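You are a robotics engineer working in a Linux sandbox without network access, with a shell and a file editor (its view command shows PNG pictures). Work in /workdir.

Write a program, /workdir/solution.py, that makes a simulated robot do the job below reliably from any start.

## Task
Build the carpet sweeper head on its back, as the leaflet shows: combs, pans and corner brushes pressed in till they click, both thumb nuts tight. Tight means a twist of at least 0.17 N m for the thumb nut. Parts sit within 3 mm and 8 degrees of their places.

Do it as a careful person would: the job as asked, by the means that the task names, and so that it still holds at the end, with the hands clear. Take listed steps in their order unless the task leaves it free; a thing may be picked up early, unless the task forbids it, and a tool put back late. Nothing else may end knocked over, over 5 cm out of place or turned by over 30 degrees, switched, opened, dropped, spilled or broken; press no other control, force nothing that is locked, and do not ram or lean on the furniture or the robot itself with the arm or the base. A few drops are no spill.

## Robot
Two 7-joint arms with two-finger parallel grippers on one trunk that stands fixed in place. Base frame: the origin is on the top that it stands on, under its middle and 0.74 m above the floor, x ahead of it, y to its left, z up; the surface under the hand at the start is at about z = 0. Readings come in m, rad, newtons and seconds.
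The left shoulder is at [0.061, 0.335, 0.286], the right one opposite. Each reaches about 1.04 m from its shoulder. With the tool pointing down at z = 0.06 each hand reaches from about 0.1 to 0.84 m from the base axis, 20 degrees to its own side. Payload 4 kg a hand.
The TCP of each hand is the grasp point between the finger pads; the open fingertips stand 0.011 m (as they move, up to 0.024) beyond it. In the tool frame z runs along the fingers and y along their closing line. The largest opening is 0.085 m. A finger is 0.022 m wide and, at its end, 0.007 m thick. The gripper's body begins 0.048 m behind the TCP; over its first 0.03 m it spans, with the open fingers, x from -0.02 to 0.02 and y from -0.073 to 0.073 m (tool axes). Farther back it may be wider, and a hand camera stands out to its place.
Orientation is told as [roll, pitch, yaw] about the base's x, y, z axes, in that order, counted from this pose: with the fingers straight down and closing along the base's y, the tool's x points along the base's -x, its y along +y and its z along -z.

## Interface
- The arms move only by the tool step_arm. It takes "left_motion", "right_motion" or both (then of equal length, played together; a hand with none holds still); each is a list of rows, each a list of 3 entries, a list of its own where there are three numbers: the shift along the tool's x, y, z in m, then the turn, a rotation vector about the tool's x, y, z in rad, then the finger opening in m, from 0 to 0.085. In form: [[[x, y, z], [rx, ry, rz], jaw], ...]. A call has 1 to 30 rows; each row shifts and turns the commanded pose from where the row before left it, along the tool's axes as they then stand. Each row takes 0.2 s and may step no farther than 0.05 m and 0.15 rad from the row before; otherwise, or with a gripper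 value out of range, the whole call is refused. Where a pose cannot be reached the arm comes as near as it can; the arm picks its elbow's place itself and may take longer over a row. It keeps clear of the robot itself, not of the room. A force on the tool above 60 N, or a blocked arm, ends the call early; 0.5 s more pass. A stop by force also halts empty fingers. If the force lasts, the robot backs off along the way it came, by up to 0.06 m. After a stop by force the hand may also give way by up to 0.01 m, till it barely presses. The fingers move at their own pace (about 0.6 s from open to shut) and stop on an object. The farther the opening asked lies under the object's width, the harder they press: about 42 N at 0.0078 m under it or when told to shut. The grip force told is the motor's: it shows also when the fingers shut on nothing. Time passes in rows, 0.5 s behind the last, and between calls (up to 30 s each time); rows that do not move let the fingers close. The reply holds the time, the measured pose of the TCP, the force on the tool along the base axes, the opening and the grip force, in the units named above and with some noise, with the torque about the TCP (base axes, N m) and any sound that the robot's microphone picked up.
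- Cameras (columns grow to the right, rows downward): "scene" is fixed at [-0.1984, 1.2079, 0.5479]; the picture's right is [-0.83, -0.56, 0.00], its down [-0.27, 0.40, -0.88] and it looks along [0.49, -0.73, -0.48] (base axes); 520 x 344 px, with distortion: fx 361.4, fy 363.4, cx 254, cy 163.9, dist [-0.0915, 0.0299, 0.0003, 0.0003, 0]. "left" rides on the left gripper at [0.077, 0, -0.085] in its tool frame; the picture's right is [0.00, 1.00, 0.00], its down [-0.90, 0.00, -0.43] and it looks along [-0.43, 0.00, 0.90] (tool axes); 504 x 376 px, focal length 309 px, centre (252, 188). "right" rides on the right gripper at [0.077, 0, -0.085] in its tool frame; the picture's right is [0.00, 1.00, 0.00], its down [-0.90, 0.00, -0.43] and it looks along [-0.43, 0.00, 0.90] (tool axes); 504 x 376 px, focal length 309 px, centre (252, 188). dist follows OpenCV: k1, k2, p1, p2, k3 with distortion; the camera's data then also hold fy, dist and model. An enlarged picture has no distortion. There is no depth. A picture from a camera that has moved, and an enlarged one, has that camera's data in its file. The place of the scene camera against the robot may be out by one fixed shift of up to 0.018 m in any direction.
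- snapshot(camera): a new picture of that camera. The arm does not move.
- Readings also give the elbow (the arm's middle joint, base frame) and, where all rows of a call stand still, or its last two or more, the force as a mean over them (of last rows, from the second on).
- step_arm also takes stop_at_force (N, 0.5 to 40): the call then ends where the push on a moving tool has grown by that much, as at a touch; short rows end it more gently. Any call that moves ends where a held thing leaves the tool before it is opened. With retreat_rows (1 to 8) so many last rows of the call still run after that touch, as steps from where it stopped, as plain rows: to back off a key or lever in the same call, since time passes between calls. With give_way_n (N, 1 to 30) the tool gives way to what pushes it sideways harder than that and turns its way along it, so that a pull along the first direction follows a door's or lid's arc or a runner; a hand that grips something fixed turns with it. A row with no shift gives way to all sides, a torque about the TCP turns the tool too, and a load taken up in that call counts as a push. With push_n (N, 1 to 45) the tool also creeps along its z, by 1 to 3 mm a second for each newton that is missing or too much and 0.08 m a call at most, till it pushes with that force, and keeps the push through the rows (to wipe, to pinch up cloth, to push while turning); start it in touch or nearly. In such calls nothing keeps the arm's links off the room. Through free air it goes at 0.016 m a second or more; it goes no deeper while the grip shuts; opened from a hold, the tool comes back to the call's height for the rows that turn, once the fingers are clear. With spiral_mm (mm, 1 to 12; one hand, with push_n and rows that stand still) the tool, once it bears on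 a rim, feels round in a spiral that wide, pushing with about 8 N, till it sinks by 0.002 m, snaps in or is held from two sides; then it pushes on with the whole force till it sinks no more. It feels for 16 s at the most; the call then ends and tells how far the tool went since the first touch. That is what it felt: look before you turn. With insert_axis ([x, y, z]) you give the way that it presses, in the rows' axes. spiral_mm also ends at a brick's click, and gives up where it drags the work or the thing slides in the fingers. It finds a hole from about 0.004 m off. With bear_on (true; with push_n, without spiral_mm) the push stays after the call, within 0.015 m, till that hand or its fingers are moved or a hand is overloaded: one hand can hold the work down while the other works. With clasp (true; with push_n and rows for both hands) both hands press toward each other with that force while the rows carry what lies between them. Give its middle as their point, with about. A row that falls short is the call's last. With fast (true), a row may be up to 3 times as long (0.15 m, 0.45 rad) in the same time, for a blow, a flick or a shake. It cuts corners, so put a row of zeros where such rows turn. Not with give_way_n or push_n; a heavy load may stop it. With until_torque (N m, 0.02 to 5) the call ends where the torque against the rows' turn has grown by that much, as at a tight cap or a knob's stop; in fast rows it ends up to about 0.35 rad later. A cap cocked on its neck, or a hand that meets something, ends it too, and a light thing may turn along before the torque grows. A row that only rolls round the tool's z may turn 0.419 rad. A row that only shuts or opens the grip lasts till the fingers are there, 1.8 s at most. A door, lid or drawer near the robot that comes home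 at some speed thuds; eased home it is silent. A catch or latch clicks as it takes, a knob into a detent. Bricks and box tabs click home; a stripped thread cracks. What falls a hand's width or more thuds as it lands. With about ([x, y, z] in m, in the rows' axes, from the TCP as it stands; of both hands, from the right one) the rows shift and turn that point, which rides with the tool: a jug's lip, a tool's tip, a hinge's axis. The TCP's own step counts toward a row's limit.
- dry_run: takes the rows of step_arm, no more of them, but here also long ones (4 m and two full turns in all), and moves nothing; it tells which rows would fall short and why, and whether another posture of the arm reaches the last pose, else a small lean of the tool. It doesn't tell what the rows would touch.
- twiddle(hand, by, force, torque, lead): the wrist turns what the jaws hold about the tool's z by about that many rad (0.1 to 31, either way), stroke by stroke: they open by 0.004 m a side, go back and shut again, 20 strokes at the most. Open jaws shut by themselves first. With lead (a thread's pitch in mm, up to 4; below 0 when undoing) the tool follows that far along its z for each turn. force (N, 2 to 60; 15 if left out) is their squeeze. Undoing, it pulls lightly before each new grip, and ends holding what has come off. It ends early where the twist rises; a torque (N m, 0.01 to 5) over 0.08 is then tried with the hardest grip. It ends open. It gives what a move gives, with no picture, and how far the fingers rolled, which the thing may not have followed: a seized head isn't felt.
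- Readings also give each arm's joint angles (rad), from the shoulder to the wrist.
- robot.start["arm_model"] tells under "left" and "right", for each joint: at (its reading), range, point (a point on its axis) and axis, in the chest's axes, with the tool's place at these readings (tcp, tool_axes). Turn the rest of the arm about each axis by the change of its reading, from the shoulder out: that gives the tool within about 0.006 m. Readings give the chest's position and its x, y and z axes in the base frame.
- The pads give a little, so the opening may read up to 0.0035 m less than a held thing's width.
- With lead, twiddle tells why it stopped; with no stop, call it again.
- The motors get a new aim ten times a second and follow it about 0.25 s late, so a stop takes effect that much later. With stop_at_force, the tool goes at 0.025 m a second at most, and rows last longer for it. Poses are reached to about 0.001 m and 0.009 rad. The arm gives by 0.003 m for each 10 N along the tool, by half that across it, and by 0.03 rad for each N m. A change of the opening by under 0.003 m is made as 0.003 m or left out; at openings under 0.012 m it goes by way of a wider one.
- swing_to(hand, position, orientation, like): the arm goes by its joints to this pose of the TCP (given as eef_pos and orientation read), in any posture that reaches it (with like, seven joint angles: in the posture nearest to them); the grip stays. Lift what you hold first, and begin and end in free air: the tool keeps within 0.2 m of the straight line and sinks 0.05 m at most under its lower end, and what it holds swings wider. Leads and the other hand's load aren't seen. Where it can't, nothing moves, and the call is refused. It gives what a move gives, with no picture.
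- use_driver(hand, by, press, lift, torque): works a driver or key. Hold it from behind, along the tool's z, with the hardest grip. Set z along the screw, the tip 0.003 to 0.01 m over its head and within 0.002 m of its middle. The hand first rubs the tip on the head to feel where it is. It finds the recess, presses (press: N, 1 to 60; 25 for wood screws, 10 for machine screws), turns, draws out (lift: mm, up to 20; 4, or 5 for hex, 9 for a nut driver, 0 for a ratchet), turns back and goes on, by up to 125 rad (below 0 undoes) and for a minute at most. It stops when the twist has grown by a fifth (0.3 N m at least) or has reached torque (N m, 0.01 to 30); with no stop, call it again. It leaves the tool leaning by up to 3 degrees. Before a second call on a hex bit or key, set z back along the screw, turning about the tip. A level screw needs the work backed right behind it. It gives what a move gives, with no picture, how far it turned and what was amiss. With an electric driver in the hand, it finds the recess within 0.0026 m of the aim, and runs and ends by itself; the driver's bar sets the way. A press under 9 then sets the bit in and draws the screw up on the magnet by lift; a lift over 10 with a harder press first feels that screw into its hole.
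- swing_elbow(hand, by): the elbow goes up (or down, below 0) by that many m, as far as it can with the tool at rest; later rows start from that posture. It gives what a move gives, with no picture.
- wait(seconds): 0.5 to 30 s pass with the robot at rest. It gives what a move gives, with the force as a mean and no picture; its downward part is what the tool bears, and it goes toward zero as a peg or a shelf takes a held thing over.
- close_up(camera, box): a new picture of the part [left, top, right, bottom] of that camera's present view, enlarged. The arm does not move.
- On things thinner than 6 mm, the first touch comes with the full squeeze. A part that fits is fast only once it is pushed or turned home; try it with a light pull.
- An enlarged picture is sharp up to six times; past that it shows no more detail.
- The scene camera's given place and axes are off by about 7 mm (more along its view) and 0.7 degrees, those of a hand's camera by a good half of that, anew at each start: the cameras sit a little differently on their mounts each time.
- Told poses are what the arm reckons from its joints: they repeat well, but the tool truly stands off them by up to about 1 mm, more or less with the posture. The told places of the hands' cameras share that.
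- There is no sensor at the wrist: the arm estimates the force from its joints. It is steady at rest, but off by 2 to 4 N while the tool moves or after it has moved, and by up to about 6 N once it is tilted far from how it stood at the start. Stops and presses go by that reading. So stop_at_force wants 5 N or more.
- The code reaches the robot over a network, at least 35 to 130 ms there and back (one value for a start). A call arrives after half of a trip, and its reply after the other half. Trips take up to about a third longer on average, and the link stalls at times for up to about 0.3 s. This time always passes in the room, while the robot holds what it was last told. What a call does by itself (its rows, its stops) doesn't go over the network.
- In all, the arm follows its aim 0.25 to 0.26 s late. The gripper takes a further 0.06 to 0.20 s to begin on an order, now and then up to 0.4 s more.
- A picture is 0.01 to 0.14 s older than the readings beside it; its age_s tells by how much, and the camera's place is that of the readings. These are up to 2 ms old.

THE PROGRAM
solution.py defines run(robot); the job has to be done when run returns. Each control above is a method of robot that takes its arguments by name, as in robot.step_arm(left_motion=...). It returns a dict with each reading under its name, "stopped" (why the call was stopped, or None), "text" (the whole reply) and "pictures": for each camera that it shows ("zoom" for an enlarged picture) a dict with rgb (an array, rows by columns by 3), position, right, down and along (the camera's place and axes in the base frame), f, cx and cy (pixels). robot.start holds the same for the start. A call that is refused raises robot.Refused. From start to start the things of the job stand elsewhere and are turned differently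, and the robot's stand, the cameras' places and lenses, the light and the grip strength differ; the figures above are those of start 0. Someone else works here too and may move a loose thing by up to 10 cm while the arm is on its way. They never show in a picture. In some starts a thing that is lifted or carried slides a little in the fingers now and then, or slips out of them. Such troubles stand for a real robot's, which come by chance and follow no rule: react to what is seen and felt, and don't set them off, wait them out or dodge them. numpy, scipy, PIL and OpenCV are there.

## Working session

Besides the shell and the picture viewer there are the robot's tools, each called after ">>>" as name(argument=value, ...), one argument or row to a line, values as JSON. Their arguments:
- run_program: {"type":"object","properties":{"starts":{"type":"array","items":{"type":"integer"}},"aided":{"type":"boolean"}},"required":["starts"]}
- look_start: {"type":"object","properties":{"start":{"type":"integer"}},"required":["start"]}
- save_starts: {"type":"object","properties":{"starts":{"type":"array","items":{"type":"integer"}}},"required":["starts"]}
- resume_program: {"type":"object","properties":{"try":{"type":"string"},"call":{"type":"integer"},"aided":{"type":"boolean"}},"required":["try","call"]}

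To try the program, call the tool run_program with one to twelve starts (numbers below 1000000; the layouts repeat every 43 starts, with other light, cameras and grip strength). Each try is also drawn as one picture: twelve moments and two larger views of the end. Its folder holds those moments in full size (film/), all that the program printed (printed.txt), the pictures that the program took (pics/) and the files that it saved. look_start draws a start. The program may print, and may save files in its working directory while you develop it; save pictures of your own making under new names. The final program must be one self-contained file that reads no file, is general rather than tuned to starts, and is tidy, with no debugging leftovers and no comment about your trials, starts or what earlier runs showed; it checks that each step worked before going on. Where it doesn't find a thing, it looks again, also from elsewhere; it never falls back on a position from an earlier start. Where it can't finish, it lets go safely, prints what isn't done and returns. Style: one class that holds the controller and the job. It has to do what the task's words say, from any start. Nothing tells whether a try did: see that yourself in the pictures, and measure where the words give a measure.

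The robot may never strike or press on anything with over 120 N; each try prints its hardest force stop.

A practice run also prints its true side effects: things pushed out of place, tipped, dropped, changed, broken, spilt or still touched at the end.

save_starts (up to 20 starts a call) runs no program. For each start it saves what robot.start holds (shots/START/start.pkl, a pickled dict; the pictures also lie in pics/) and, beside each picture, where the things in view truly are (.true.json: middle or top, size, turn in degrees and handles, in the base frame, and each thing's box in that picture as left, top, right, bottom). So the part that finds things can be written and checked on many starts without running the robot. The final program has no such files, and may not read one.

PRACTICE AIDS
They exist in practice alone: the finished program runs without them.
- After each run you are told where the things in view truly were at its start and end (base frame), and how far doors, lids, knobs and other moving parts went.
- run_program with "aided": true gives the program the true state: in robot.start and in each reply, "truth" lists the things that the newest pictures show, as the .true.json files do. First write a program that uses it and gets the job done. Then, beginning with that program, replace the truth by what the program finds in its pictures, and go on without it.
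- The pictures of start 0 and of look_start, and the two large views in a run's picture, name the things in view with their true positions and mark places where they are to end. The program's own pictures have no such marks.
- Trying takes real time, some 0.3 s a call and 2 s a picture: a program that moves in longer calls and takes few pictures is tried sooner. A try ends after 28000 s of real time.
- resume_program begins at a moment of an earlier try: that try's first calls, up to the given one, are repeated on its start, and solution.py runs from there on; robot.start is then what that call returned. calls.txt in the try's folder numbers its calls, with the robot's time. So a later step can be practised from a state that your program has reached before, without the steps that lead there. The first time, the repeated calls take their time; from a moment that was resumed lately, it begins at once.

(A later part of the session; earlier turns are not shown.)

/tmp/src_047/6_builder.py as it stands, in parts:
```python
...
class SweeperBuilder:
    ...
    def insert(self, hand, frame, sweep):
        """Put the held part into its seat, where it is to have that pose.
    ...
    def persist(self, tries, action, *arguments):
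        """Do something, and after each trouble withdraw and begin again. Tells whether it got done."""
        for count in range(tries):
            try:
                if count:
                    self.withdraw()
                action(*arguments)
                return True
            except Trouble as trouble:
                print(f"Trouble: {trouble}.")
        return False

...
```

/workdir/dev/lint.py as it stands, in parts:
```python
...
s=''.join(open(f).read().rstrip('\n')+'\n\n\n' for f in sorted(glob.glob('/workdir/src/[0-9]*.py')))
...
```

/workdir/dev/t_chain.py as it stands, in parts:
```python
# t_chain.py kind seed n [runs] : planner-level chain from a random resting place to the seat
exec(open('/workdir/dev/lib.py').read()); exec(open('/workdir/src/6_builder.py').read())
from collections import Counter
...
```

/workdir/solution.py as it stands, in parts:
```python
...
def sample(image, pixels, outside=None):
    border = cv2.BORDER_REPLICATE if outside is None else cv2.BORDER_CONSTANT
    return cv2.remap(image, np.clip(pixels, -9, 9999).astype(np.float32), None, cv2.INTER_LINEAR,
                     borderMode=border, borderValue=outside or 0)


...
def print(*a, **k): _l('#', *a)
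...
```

```bash
cd /workdir && sed -n '52,500p' src/5_planning.py
```

```text
def in_span(polar, margin):
    """The polar pose with its radius brought within the arm's span."""
    least, most = (np.sqrt(max(span ** 2 - polar[2] ** 2, 0.04)) for span in (NEAREST + margin, FARTHEST - margin))
    return np.r_[np.clip(polar[0], least, most), polar[1:]]


def reachable(hand, tool, margin=0.004):
    return from_polar(hand, in_span(to_polar(hand, tool), margin))


def route(hand, start, goal, rise, inward, *asides):
    """Tool poses from start to goal: up, inwards and more upright, round the shoulder, then out and down again."""
    a, b = to_polar(hand, start), to_polar(hand, goal)
    top = max(a[2], b[2]) + rise
    corners = [in_span(np.r_[end[0] - inward, end[1] + aside / end[0], top,
                             end[3:5] * max(0, 1 - (top - end[2]) / 0.25), end[5]],
                       0.012) for end, aside in zip((a, b), asides)]
    for here, there in zip([a] + corners, corners + [b]):
        change = there - here
        count = max(norm(change[:3] * (1, max(here[0], there[0]), 1)) / 0.042, norm(change[3:]) / 0.12)
        for t in np.linspace(0, 1, int(count + 0.9) + 1)[1:]:
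            yield from_polar(hand, here + t * change)


def in_sight(tool, points):
    """The share of the points that lie in the hand camera's field of view."""
    local = apply(inv(tool @ NOMINAL_MOUNT), points)
    return np.mean((np.abs(local[:, :2]) < local[:, 2:] * (0.78, 0.58)).all(1))


def lookout(hand, bearing, radius=0.43):
    """A high tool pose from which the camera looks straight down on the table, at that bearing counted outwards."""
    camera = pose((*SHOULDER[hand][:2], 0.53), (0, 0, SIDE[hand] * bearing)) @ shift(x=radius) @ DOWN @ spin(z=PI / 2)
    return reachable(hand, camera @ inv(NOMINAL_MOUNT), 0.02)


def vantages(hand, point, distance, things, earlier):
    """Tool poses in reach from which the camera has a steep and free view of a point, by their costs."""
    random, count = np.random.default_rng(len(earlier)), 1500
    cameras = np.tile(np.eye(4), (count, 1, 1))
    cameras[:, :3, :3] = (Rotation.from_rotvec(random.normal(size=(count, 3)) * (0.3, 0.3, 0))
                          * Rotation.from_rotvec(np.outer(random.uniform(-PI, PI, count), (0, 0, 1)))).as_matrix()
    ways, stretch = cameras[:, :3, 2].copy(), random.uniform(1, 1.4, count)
    cameras[:, :3, 3] = point + distance * stretch[:, None] * ways
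    tools = cameras @ DOWN @ inv(NOMINAL_MOUNT)
    costs = 0.5 * strain(hand, tools) + excess(np.arccos(ways[:, 2]), 0.1, 0.75) + stretch
    for view in earlier:
        before = view.camera[:3, 3] - point
        costs += 6 * np.maximum(0.65 - norm(ways - before / norm(before), axis=1), 0)
    for thing in things:
        eyes, spot = (apply(inv(thing.frame), at) for at in (cameras[:, :3, 3], point))
        if thing.kind not in SHAPES:
            costs += 5 * crosses(BULKS[thing.kind], eyes, spot, 0.015)
        elif thing.kind in BASES:
            costs += 2 * crosses(BULKS[thing.kind], eyes, np.r_[spot[:2], 0.008])
    return [(costs[k], tools[k]) for k in np.argsort(costs) if costs[k] < np.inf]


# ---------------------------------------------------------------- clearance

LEEWAY = 0.001
MARGINS = {"leaflet": 0.004, "wall": 0.004, "fence": 0.004, "robot": 0.006, "housing": 0.0, "rack": 0.0, "cradle": 0.0}


def clearance(points, things, table=True):
    """The distance from each point to the nearest thing, less that thing's margin, up to 0.05 m."""
    nearest = np.full(len(points), 0.05)
    for thing in things:
        shape, local = BULKS[thing.kind], apply(inv(thing.frame), points)
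        close = ((local > shape.low - 0.05) & (local < shape.high + 0.05)).all(1)
        if close.any():
            away = distance(shape, local[close]) - MARGINS.get(thing.kind, 0.0005)
            nearest[close] = np.minimum(nearest[close], away)
    return np.minimum(nearest, points[:, 2]) if table else nearest


def crowding(tool, width, slack, things, leeway=0.0):
    """How cramped the hand is as it comes in along its fingers and grips; infinite where it would touch."""
    cost = 0.0
    for opening, back in ((width, 0), (width + 2 * slack, 0), (width + 2 * slack, 0.03)):
        hand, at = gripper(round(opening / MM)), tool @ shift(z=-back)
        for points, easy, limit in ((hand.fingers, 0.002, 0.0005), (hand.links, 0.02, 0.003),
                                    (hand.body, 0.045, 0.002)):
            cost += excess(clearance(apply(at, points), things).min() + leeway, easy, limit) / 3
            if cost == np.inf:
                return cost
    return cost


# ---------------------------------------------------------------- grasps

ACROSS, LENGTHWISE = np.eye(4), spin(z=PI / 2)


def grips(kind, points, turns, width, depths, leans, slack, cost=0.0):
    """Ways to hold a part: at a point, leaning about the closing line, the fingertips' low corner a depth below it.

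    From a cost of 2 on, a grip can't seat its part; from 4 on, it can't stand it upright on the table either.
    """
    found, hand = [], gripper(round(width) + 3)
    leans = dict.fromkeys(s * lean for lean in leans for s in BOTH)
    for point, turn, depth, lean in product(points, turns, depths, leans):
        corner = -np.sign(lean) * 0.011
        tool = (pose(np.multiply(point, MM)) @ turn @ DOWN @ shift(corner * max(0, 1 - abs(lean) / 0.8), 0, depth * MM)
                @ spin(y=lean) @ shift(-corner, 0, -fingertip(width * MM)))
        if distance(BULKS[kind], apply(tool, np.r_[hand.fingers, hand.links])).min() > 0.0005:
            found.append(Record(tool=tool, width=width * MM, slack=slack * MM,
                                cost=cost + 0.01 * norm(point[:2]) + 0.5 * (1 - depth / depths[0]) + 5 * (lean < -0.7)))
    return found


def tipped(*angles):
    return [spin(y=s * angle) for angle in angles for s in BOTH]


SIDEWAYS = [spin(x=s * PI / 2) @ spin(z=turn) for s in BOTH for turn in (0, PI)]
LEANS = (0, 0.15, 0.3, 0.45, 0.6, 0.8)
GRIPS = {
    "comb": grips("comb", [(x, 0, 28) for x in (0, -25, 25)], [ACROSS], 3, [14], LEANS, 4)
    + grips("comb", [(x, 0, 2) for x in (83.5, 81)], SIDEWAYS, 4, [4.5, 3], LEANS, 4)
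    + grips("comb", [(x, 0, 19) for x in (-55, 55)], SIDEWAYS, 37.5, [3, 0.5], LEANS[::2], 4, cost=2)
    + grips("comb", [(x, 0, 2) for x in (-55, 55)], [spin(x=PI)], 13.9, [4], LEANS[::2], 4, cost=2),
    "pan": grips("pan", [(0, 0, 30)], [LENGTHWISE], 6, [12, 5], LEANS, 4)
    + grips("pan", [(0, 0, 20)], [ACROSS], 37, [8], LEANS, 4, cost=0.5)
    + grips("pan", [(x, 0, 16.2) for x in (-60, 60)], SIDEWAYS, 32.4, [4], LEANS[::2], 4, cost=2)
    + grips("pan", [(x, 0, 8) for x in (-60, 60)], [spin(x=PI)], 33, [6], LEANS[::2], 4, cost=2),
    "wheel": grips("wheel", [(0, 0, 16)], [LENGTHWISE], 12.5, [8, 4.5, 2], [0], 3)
    + grips("wheel", [(0, 0, 0)], tipped(0.6, 0.85), 46.4, [2], [0], 4, cost=3)
    + grips("wheel", [(0, 0, 0)], tipped(1.2, PI / 2), 46.4, [4, 1], [0], 4, cost=5),
    "roller": grips("roller", [(0, 0, 0)], [ACROSS], 17.2, [4], LEANS, 2)
    + grips("roller", [(s * 40, 0, 0) for s in BOTH], [ACROSS], 41, [6], LEANS, 3, cost=1),
    "guard": grips("guard", [(0, y, 4) for y in (0, -48, 48)], [LENGTHWISE], 29, [2.6], LEANS, 3)
    + grips("guard", [(0, y, 4) for y in (0, -65, 65)], [LENGTHWISE], 29, [0.5], LEANS[::2], 4, cost=2)
    + grips("guard", product((-12.1, 12.1), (-45, 45), [4]), [LENGTHWISE], 4.7, [2], LEANS[::2], 4, cost=3)
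    + grips("guard", [(0, y, 4) for y in (-55, 55)], [turn @ LENGTHWISE for turn in tipped(PI / 2)],
            7.6, [2], LEANS[::2], 4, cost=2),
    "nut": grips("nut", [(0, 0, 5.5)], [ACROSS], 24, [3.1], LEANS + (1.05,), 4)
    + grips("nut", [(0, 0, 5)], [spin(x=PI)], 24, [3.1], (0.8, 1.05), 4, cost=5)
    + grips("nut", [(0, 0, 5)], [spin(x=PI)], 24, [3.1], LEANS[:5], 3, cost=16)
    + grips("nut", [(0, 0, 5.25)], tipped(1.3, PI / 2, 1.85), 24, [3], [0], 3, cost=16)
    + grips("nut", [(s * 7.5, 0, 5.25) for s in BOTH], [ACROSS, spin(x=PI)], 24, [3], [0], 3, cost=17)
    + grips("nut", [(0, 0, 5.25)], SIDEWAYS[:2], 10.5, [2, -5], [0], 3, cost=17),
    "housing": grips("housing", [(x, s * 96.4, 42) for x in (0, -50, 50) for s in BOTH],
                     [ACROSS], 3.2, [4], LEANS, 4)
    + grips("housing", [(135, s * 80, 38) for s in BOTH], [ACROSS, spin(z=PI)], 29.7, [8], LEANS, 3, cost=2),
    "brush": grips("brush", [(0, 0, 6)], [ACROSS], 27.8, [3.5], LEANS + (1.05,), 3)
    + grips("brush", [(0, 0, 5)], tipped(2.1, 2.36), 27.8, [4], [0], 3, cost=5)
    + grips("brush", [(0, 0, 5)], tipped(1.3, PI / 2, 1.85, 2.6, 2.85, PI), 27.8, [5], [0], 3, cost=16)
    + grips("brush", [(s * 7.5, 0, 6) for s in BOTH], [ACROSS, spin(x=PI)], 27.8, [3], [0], 3, cost=17)
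    + grips("brush", [(0, 0, 9.5)], SIDEWAYS[:2], 19, [2, -5], [0], 3, cost=17),
}
HALF_TURNS = np.array([np.eye(4), spin(z=PI)])
ROLLS = np.array([turn @ spin(x=roll) for turn in HALF_TURNS for roll in PI / 18 * np.arange(36)])
TURNS = np.array([spin(z=turn) for turn in PI / 12 * np.arange(24)])
SYMMETRIES = {"comb": HALF_TURNS, "pan": HALF_TURNS, "guard": HALF_TURNS, "wheel": ROLLS, "roller": ROLLS,
              "nut": TURNS, "brush": TURNS, "housing": HALF_TURNS}
FLIPS = {kind: np.array([np.eye(4)] + [shift(z=shape.high[2] + shape.low[2]) @ spin(x=PI)] * (kind in ("guard", "nut")))
         for kind, shape in SHAPES.items()}
ABOUT_X = [spin(x=turn) for turn in PI / 2 * np.arange(4)]
VARIANTS = {"comb": ABOUT_X, "pan": ABOUT_X, "guard": [np.eye(4)], "roller": [np.eye(4)],
            "nut": ABOUT_X[:2] + tipped(PI / 2), "brush": ABOUT_X + tipped(PI / 2),
            "wheel": [np.eye(4)] + [turn @ spin(y=0.3) for turn in ABOUT_X]}
SEATING = dict({kind: [grip for grip in ways if grip.cost < 2] for kind, ways in GRIPS.items()}, nut=GRIPS["nut"][:1])


def holds(hand, kind, frame, grip):
    """The equivalent poses of a part at that place, with the strain of holding it so there and above it."""
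    frames = frame @ SYMMETRIES[kind]
    tools = frames @ grip.tool
    return frames, strain(hand, tools) + strain(hand, shift(z=0.05) @ tools)


def repeats(hand, tools, shunned):
    """A cost for each tool pose near one at which something went wrong for that hand, and more if it is alike."""
    alike = [np.abs(tools - tool)[:, :3] < (0.2, 0.2, 0.2, 0.02) for failed, tool in shunned if failed == hand]
    return sum(2 * same[..., 3].all(1) + 1.5 * same.all((1, 2)) for same in alike)


def best_hold(hand, kind, frame, grip, things, shunned=(), leeway=0.0):
    """The cheapest clear way to hold a part at that place: its cost and the part's equivalent pose."""
    frames, costs = holds(hand, kind, frame, grip)
    costs += repeats(hand, frames @ grip.tool, shunned)
    best = np.inf, None
    for k in np.argsort(costs):
        if costs[k] >= best[0]:
            break
        cost = costs[k] + crowding(frames[k] @ grip.tool, grip.width, grip.slack, things, leeway)
        best = (cost, frames[k]) if cost < best[0] else best
    return best


def best_grip(kind, places, things, shunned=(), hands=HANDS, ways=None):
    """The cheapest hand and grip that suit a part at all of these places; without any, the cost is infinite."""
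    options = [(grip.cost + sum(holds(hand, kind, place, grip)[1].min() for place in places), hand, grip)
               for hand in hands for grip in ways or GRIPS[kind]]
    best = Record(cost=np.inf)
    for least, hand, grip in sorted(options, key=lambda option: option[0]):
        if least >= best.cost:
            break
        found = [best_hold(hand, kind, place, grip, things, shunned) for place in places]
        cost = grip.cost + sum(cost for cost, _ in found)
        if cost < best.cost:
            best = Record(cost=cost, hand=hand, grip=grip, frames=[frame for _, frame in found])
    return best


def screwing_arc(hand, place, grip, things):
    """The pose in which to set a nut on its stud, and how far the hand can turn it from there."""
    frames, costs = holds(hand, "nut", place, grip)
    costs += [crowding(frame @ grip.tool, grip.width, grip.slack, things, LEEWAY) for frame in frames]
    cost, first, steps = min((costs[first - np.arange(steps + 2)].max() - 0.3 * steps, first, steps)
                             for first in range(len(frames)) for steps in range(4, 10))
    return (frames[first], steps * PI / 12) if cost < np.inf and abs(grip.tool[2, 2]) > 0.995 else (None, 0)


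def seating_cost(seats, housing, things):
    """How awkward the worst of these seats is to fill, with the housing at that pose."""
    return max(best_grip(seat.kind, [housing @ seat.place], things, ways=SEATING[seat.kind]).cost for seat in seats)


def taking_cost(part, housing, things):
    """How awkward a part is to take, wherever the housing is among these things."""
    return best_grip(part.kind, [part.frame], [thing for thing in things if thing is not part]).cost


def find_room(housing, home, cost_of, things, shunned):
    """If a piece of work is awkward, a grip on the housing and the pose near home that mends it best; else None."""
    def cost_at(frame):
        move = frame @ inv(housing.frame)
        return cost_of(frame, [Record(kind=thing.kind, frame=move @ thing.frame)
                               if thing is housing or thing.base is housing else thing for thing in things + [housing]])

    present = cost_at(housing.frame)
    if present < 6:
        return None
    outline, others = SKINS["housing"][::20], [thing for thing in things if thing.base is not housing]
    room = min(0.004, clearance(apply(housing.frame, outline), others, table=False).min() - 0.001)
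    options = []
    for way, angle, turn in product((0.013, 0.026, 0.04, 0.06, 0.08), PI / 6 * np.arange(12), (0, -0.3, 0.3)):
        frame, toll = shift(way * np.cos(angle), way * np.sin(angle)) @ home @ spin(z=turn), 60 * way + 6 * abs(turn)
        if clearance(apply(frame, outline), others, table=False).min() > room:
            options.append((toll + cost_at(frame), toll, frame))
    for cost, toll, frame in sorted(options, key=lambda option: option[0]):
        if cost - toll < present - 3:
            plan = drag_plan(housing, frame, things, shunned)
            if plan:
                return plan
    return None


def drag_plan(housing, frame, things, shunned):
    """A grip by which the housing can be dragged to that pose, or None."""
    move = frame @ inv(housing.frame)
    riders = [Record(kind=thing.kind, frame=move @ thing.frame) for thing in things if thing.base is housing]
    around = riders + [thing for thing in things if thing.base is not housing]
    ways = [(hand, grip, turn) for hand in HANDS for grip in GRIPS["housing"] for turn in HALF_TURNS]
    best = None
    for hand, grip, turn in ways:
        here, there = (place @ turn @ grip.tool for place in (housing.frame, frame))
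        cost = grip.cost + repeats(hand, here[None], shunned) + sum(strain(hand, tool)
                                                                    for tool in (here, there, shift(z=0.05) @ here))
        if cost < (best.cost if best else np.inf):
            cost += crowding(here, grip.width, grip.slack, things) + crowding(there, grip.width, grip.slack, around)
            if cost < (best.cost if best else np.inf):
                best = Record(cost=cost, hand=hand, grip=grip, frames=[housing.frame @ turn], goal=frame)
    return best


def find_meeting(giver, given, kind, grip, things, shunned):
    """Tool poses in the air at which both hands hold a part, the giver by its present grip; or None."""
    taker, best = OTHER[giver], None
    frames = np.tile(np.eye(4), (12000, 1, 1))
    frames[:, :3, :3] = Rotation.random(len(frames), 0).as_matrix()
    frames[:, :3, 3] = np.random.default_rng(0).uniform((0.24, -0.08, 0.17), (0.42, 0.08, 0.24), (len(frames), 3))
    giving = frames @ given.tool
    mine, theirs = (np.vstack([hand.fingers, hand.links, hand.body])
                    for hand in (gripper(round(way.width / MM) + 10) for way in (given, grip)))
    mine = cKDTree(apply(given.tool, mine))
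    for symmetry in SYMMETRIES[kind]:
        if mine.query(apply(symmetry @ grip.tool, theirs))[0].min() < (0.012 if kind == "wheel" else 0.02):
            continue
        taking = frames @ symmetry @ grip.tool
        apart = SIDE[giver] * ((giving - taking) @ (0, 0, -WRIST, 1))[:, 1]
        costs = (strain(giver, giving) + strain(taker, taking) + excess(apart, 0.42, 0.25)
                 + repeats(taker, taking, shunned)
                 + strain(giver, giving @ shift(z=-0.1)) + strain(taker, taking @ shift(z=-0.11)))
        for k in np.argsort(costs)[:5]:
            cost = (costs[k] + crowding(giving[k], given.width, 0.04, things)
                    + crowding(taking[k], grip.width, 0.04, things))
            if cost < (best.cost if best else np.inf):
                best = Record(cost=cost, grip=grip, giver=giving[k], taker=taking[k])
    return best


def find_relay(hand, kind, grip, rest, seat, things, views):
    """A bare spot amid the kit where the hand can put its part down in that resting pose, to be taken anew; or None.

    An upright part must be able to go from there straight to its seat.
    """
    random = np.random.default_rng(len(things))
    tips = apply(rest @ grip.tool, gripper(round(grip.width / MM)).fingers)[:, 2].min()
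    drop = shift(z=np.clip(0.001 - tips, 0, 0.006))
    kit = np.array([thing.frame[:2, 3] for thing in things if thing.kind in SHAPES])
    trials = np.c_[random.choice(kit, 2500) + random.uniform(-0.2, 0.2, (2500, 2)), random.uniform(-PI, PI, 2500)]
    trials = trials[(trials[:, 0] > 0.08) & (trials[:, 0] < 0.62) & (np.abs(trials[:, 1] - seat[1, 3]) < 0.5)]
    body = apply(rest, SKINS[kind][::1 + len(SKINS[kind]) // 30])
    room = clearance(placed(trials, body).reshape(-1, 3), things, table=False).reshape(len(trials), -1).min(1)
    trials, room = trials[room > 0.012], room[room > 0.012]
    if not len(trials):
        return None
    ground = placed(trials, np.r_[body * (1, 1, 0), probes(kind, 0)[1]])
    bare = np.max([coverage([view], "bare", ground) for view in views], axis=0)
    frames = np.array([pose((x, y, 0), (0, 0, yaw)) @ rest for x, y, yaw in trials])[:, None]
    if rest[2, 2] > 0.9:
        takers = [taker for taker in HANDS if best_grip(kind, [seat], things, (), [taker], SEATING[kind]).cost < np.inf]
        ways, onward = SEATING[kind], [seat]
    else:
        takers, ways, onward = HANDS, [way for way in GRIPS[kind] if way.cost < (4 if rest[2, 2] > -0.9 else 16)], []
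    handiest = min(ways, key=lambda way: 0.1 * way.cost + (rest @ SYMMETRIES[kind] @ way.tool)[:, 2, 2].min())
    tolls = excess(room, 0.06, 0.012) + excess(bare, 1, 0.9) + norm(trials[:, :2] - seat[:2, 3], axis=1)
    costs = (tolls + holds(hand, kind, frames, grip)[1].min(1)
             + np.min([holds(taker, kind, frames, handiest)[1].min(1) for taker in takers] + [room + np.inf], 0))
    spots = []
    for k in np.argsort(costs)[:min(120, np.isfinite(costs).sum())]:
        cost, frame = best_hold(hand, kind, drop @ frames[k, 0], grip, things)
        if cost < np.inf:
            cost += tolls[k] + best_grip(kind, [frames[k, 0], *onward], things, (), takers, ways).cost
        if cost < np.inf:
            spots.append((cost, frame))
        if len(spots) == 8:
            break
    return min(spots, key=lambda spot: spot[0], default=(np.inf, None))[1]


# ---------------------------------------------------------------- the job

def seats(kind, xs, ys, z):
    return [Record(kind=kind, place=shift(x * MM, y * MM, z * MM)) for x in xs for y in ys]


LEAFLET = (seats("comb", [0], [-47, 47], 4), seats("pan", [0], [-75.7, 75.7], 4),
           seats("wheel", [-100.2, 100.2], [-52, 52], 40), seats("roller", [0], [-22.5, 22.5], 40),
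           seats("guard", [-100.2, 100.2], [0], 44), seats("nut", [-100.2, 100.2], [0], 52),
           seats("brush", [-135, 135], [-80, 80], 44))
STOCK = {"cradle": 1, "pan": 2, "comb": 2, "rack": 1, "guard": 2, "nut": 2, "brush": 4}
BASES = ("housing", "rack", "cradle")
LAID_IN = ("wheel", "roller", "guard")
ENTRIES = {"comb": (0.044, 0.009), "pan": (0.044, 0.009), "wheel": (0.030, 0.010), "roller": (0.026, 0.010),
           "guard": (0.022,), "nut": (0.013,), "brush": (0.014,)}
TIPPED_RESTS = {"brush": [resting("brush", PI / 2), resting("brush", PI)],
                "nut": [resting("nut", PI / 2), resting("nut", PI)],
                "wheel": [shift(z=0.0132) @ spin(y=PI / 2)]}
PROBES = np.array([(0, 0), (0, 0), (1.5, 0), (-1.5, 0), (0, 1.4), (0, -1.4)]) * MM
PUSHES = (10, 16, 22, 28, 34, 40, 44, 47)
TIGHT, THREAD, WRIST_STOP = 0.33, 36, 2.75
OPEN, NARROWEST = 0.085, 0.013
GIVE = np.array([0.00015, 0.00015, 0.0004])
MOUNTED = (0.004, 0.004, 0.004, 0.007, 0.007, 0.007)
ON_BASE = (0.0015, 0.001, 0.001, 0.002, 0.01, 0.01)
ON_STUD = (0.002, 0.002, 0.001, 0.005, 0.005, 0.005)
LEANING = (0.002, 0.002, 0.0003, 0.03, 0.03, 0.03)
STAYED = (0.0007, 0.0007, 0.0003, 0.002, 0.002, 0.005)
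GRIPPED = (0.0008, 0.0003, 0.0002, 0.003, 0.004, 0.004)
SLID = (0.0002, 0.0002, 0.003, 0.002, 0.02, 0.002)
ASKEW = (0.004, 0.0003, 0.005, 0.004, 0.15, 0.004)
TUMBLED = (0.002, 0.001, 0.002, 0.03, 0.06, 0.03)
PASSED = (0.003, 0.002, 0.003, 0.01, 0.04, 0.01)
```

```bash
cd /workdir && python3 - <<'E'
import sys; sys.path.insert(0,'dev')
p='src/6_builder.py'; s=open(p).read()
old='''        """Do something, and after each trouble withdraw and begin again. Tells whether it got done."""'''
new='''        """Do something; after a trouble or a fit that breaks down, withdraw and begin again. Tells if it got done."""'''
assert s.count(old)==1; s=s.replace(old,new)
old='''            except Trouble as trouble:
                print(f"Trouble: {trouble}.")'''
new='''            except (Trouble, ValueError, cv2.error) as trouble:
                print(f"Trouble: {trouble}.")'''
assert s.count(old)==1; s=s.replace(old,new)
open(p,'w').write(s)
E
python3 dev/build.py final && python3 dev/lint.py | head -3 | cut -c1-150; awk 'length>120' solution.py | wc -l; grep -n "open(\|truth\|pickle\|import " solution.py; cp solution.py /tmp/final_048.py; rm -rf /tmp/src_048; cp -r src /tmp/src_048; md5sum solution.py
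rm -rf runs/045_* runs/047_start1{72,75,76,78,84,86,87,89,90,94}
python3 -c "
import random; random.seed(20261230); L=random.sample(range(1000,999999),9); print(L,[x%43 for x in L])"
```

```text
2147 lines
unused arg taking_cost housing
['# ---------------------------------------------------------------- poses', '# ---------------------------------------------------------------- solid
0
8:from contextlib import suppress
9:from functools import lru_cache, partial
10:from itertools import islice, product
11:from types import SimpleNamespace as Record
13:import cv2
14:import numpy as np
15:from numpy.linalg import inv, norm
16:from scipy.optimize import linear_sum_assignment
17:from scipy.spatial import cKDTree
18:from scipy.spatial.transform import Rotation
24ece1621e9d357eb75425f003f3ae67  solution.py
[770562, 202029, 595219, 895488, 586931, 879020, 728753, 262571, 714434] [2, 15, 13, 13, 24, 14, 32, 13, 32]
```

```bash
cd /workdir && python3 -c "
import random; random.seed(20261230); L=[43*random.randrange(30,20000)+k for k in random.sample(range(40),9)]; print(L,[x%43 for x in L])"
```

```text
[470561, 785216, 845415, 645746, 497219, 372538, 464267, 607295, 405375] [12, 36, 35, 15, 10, 29, 39, 6, 14]
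```

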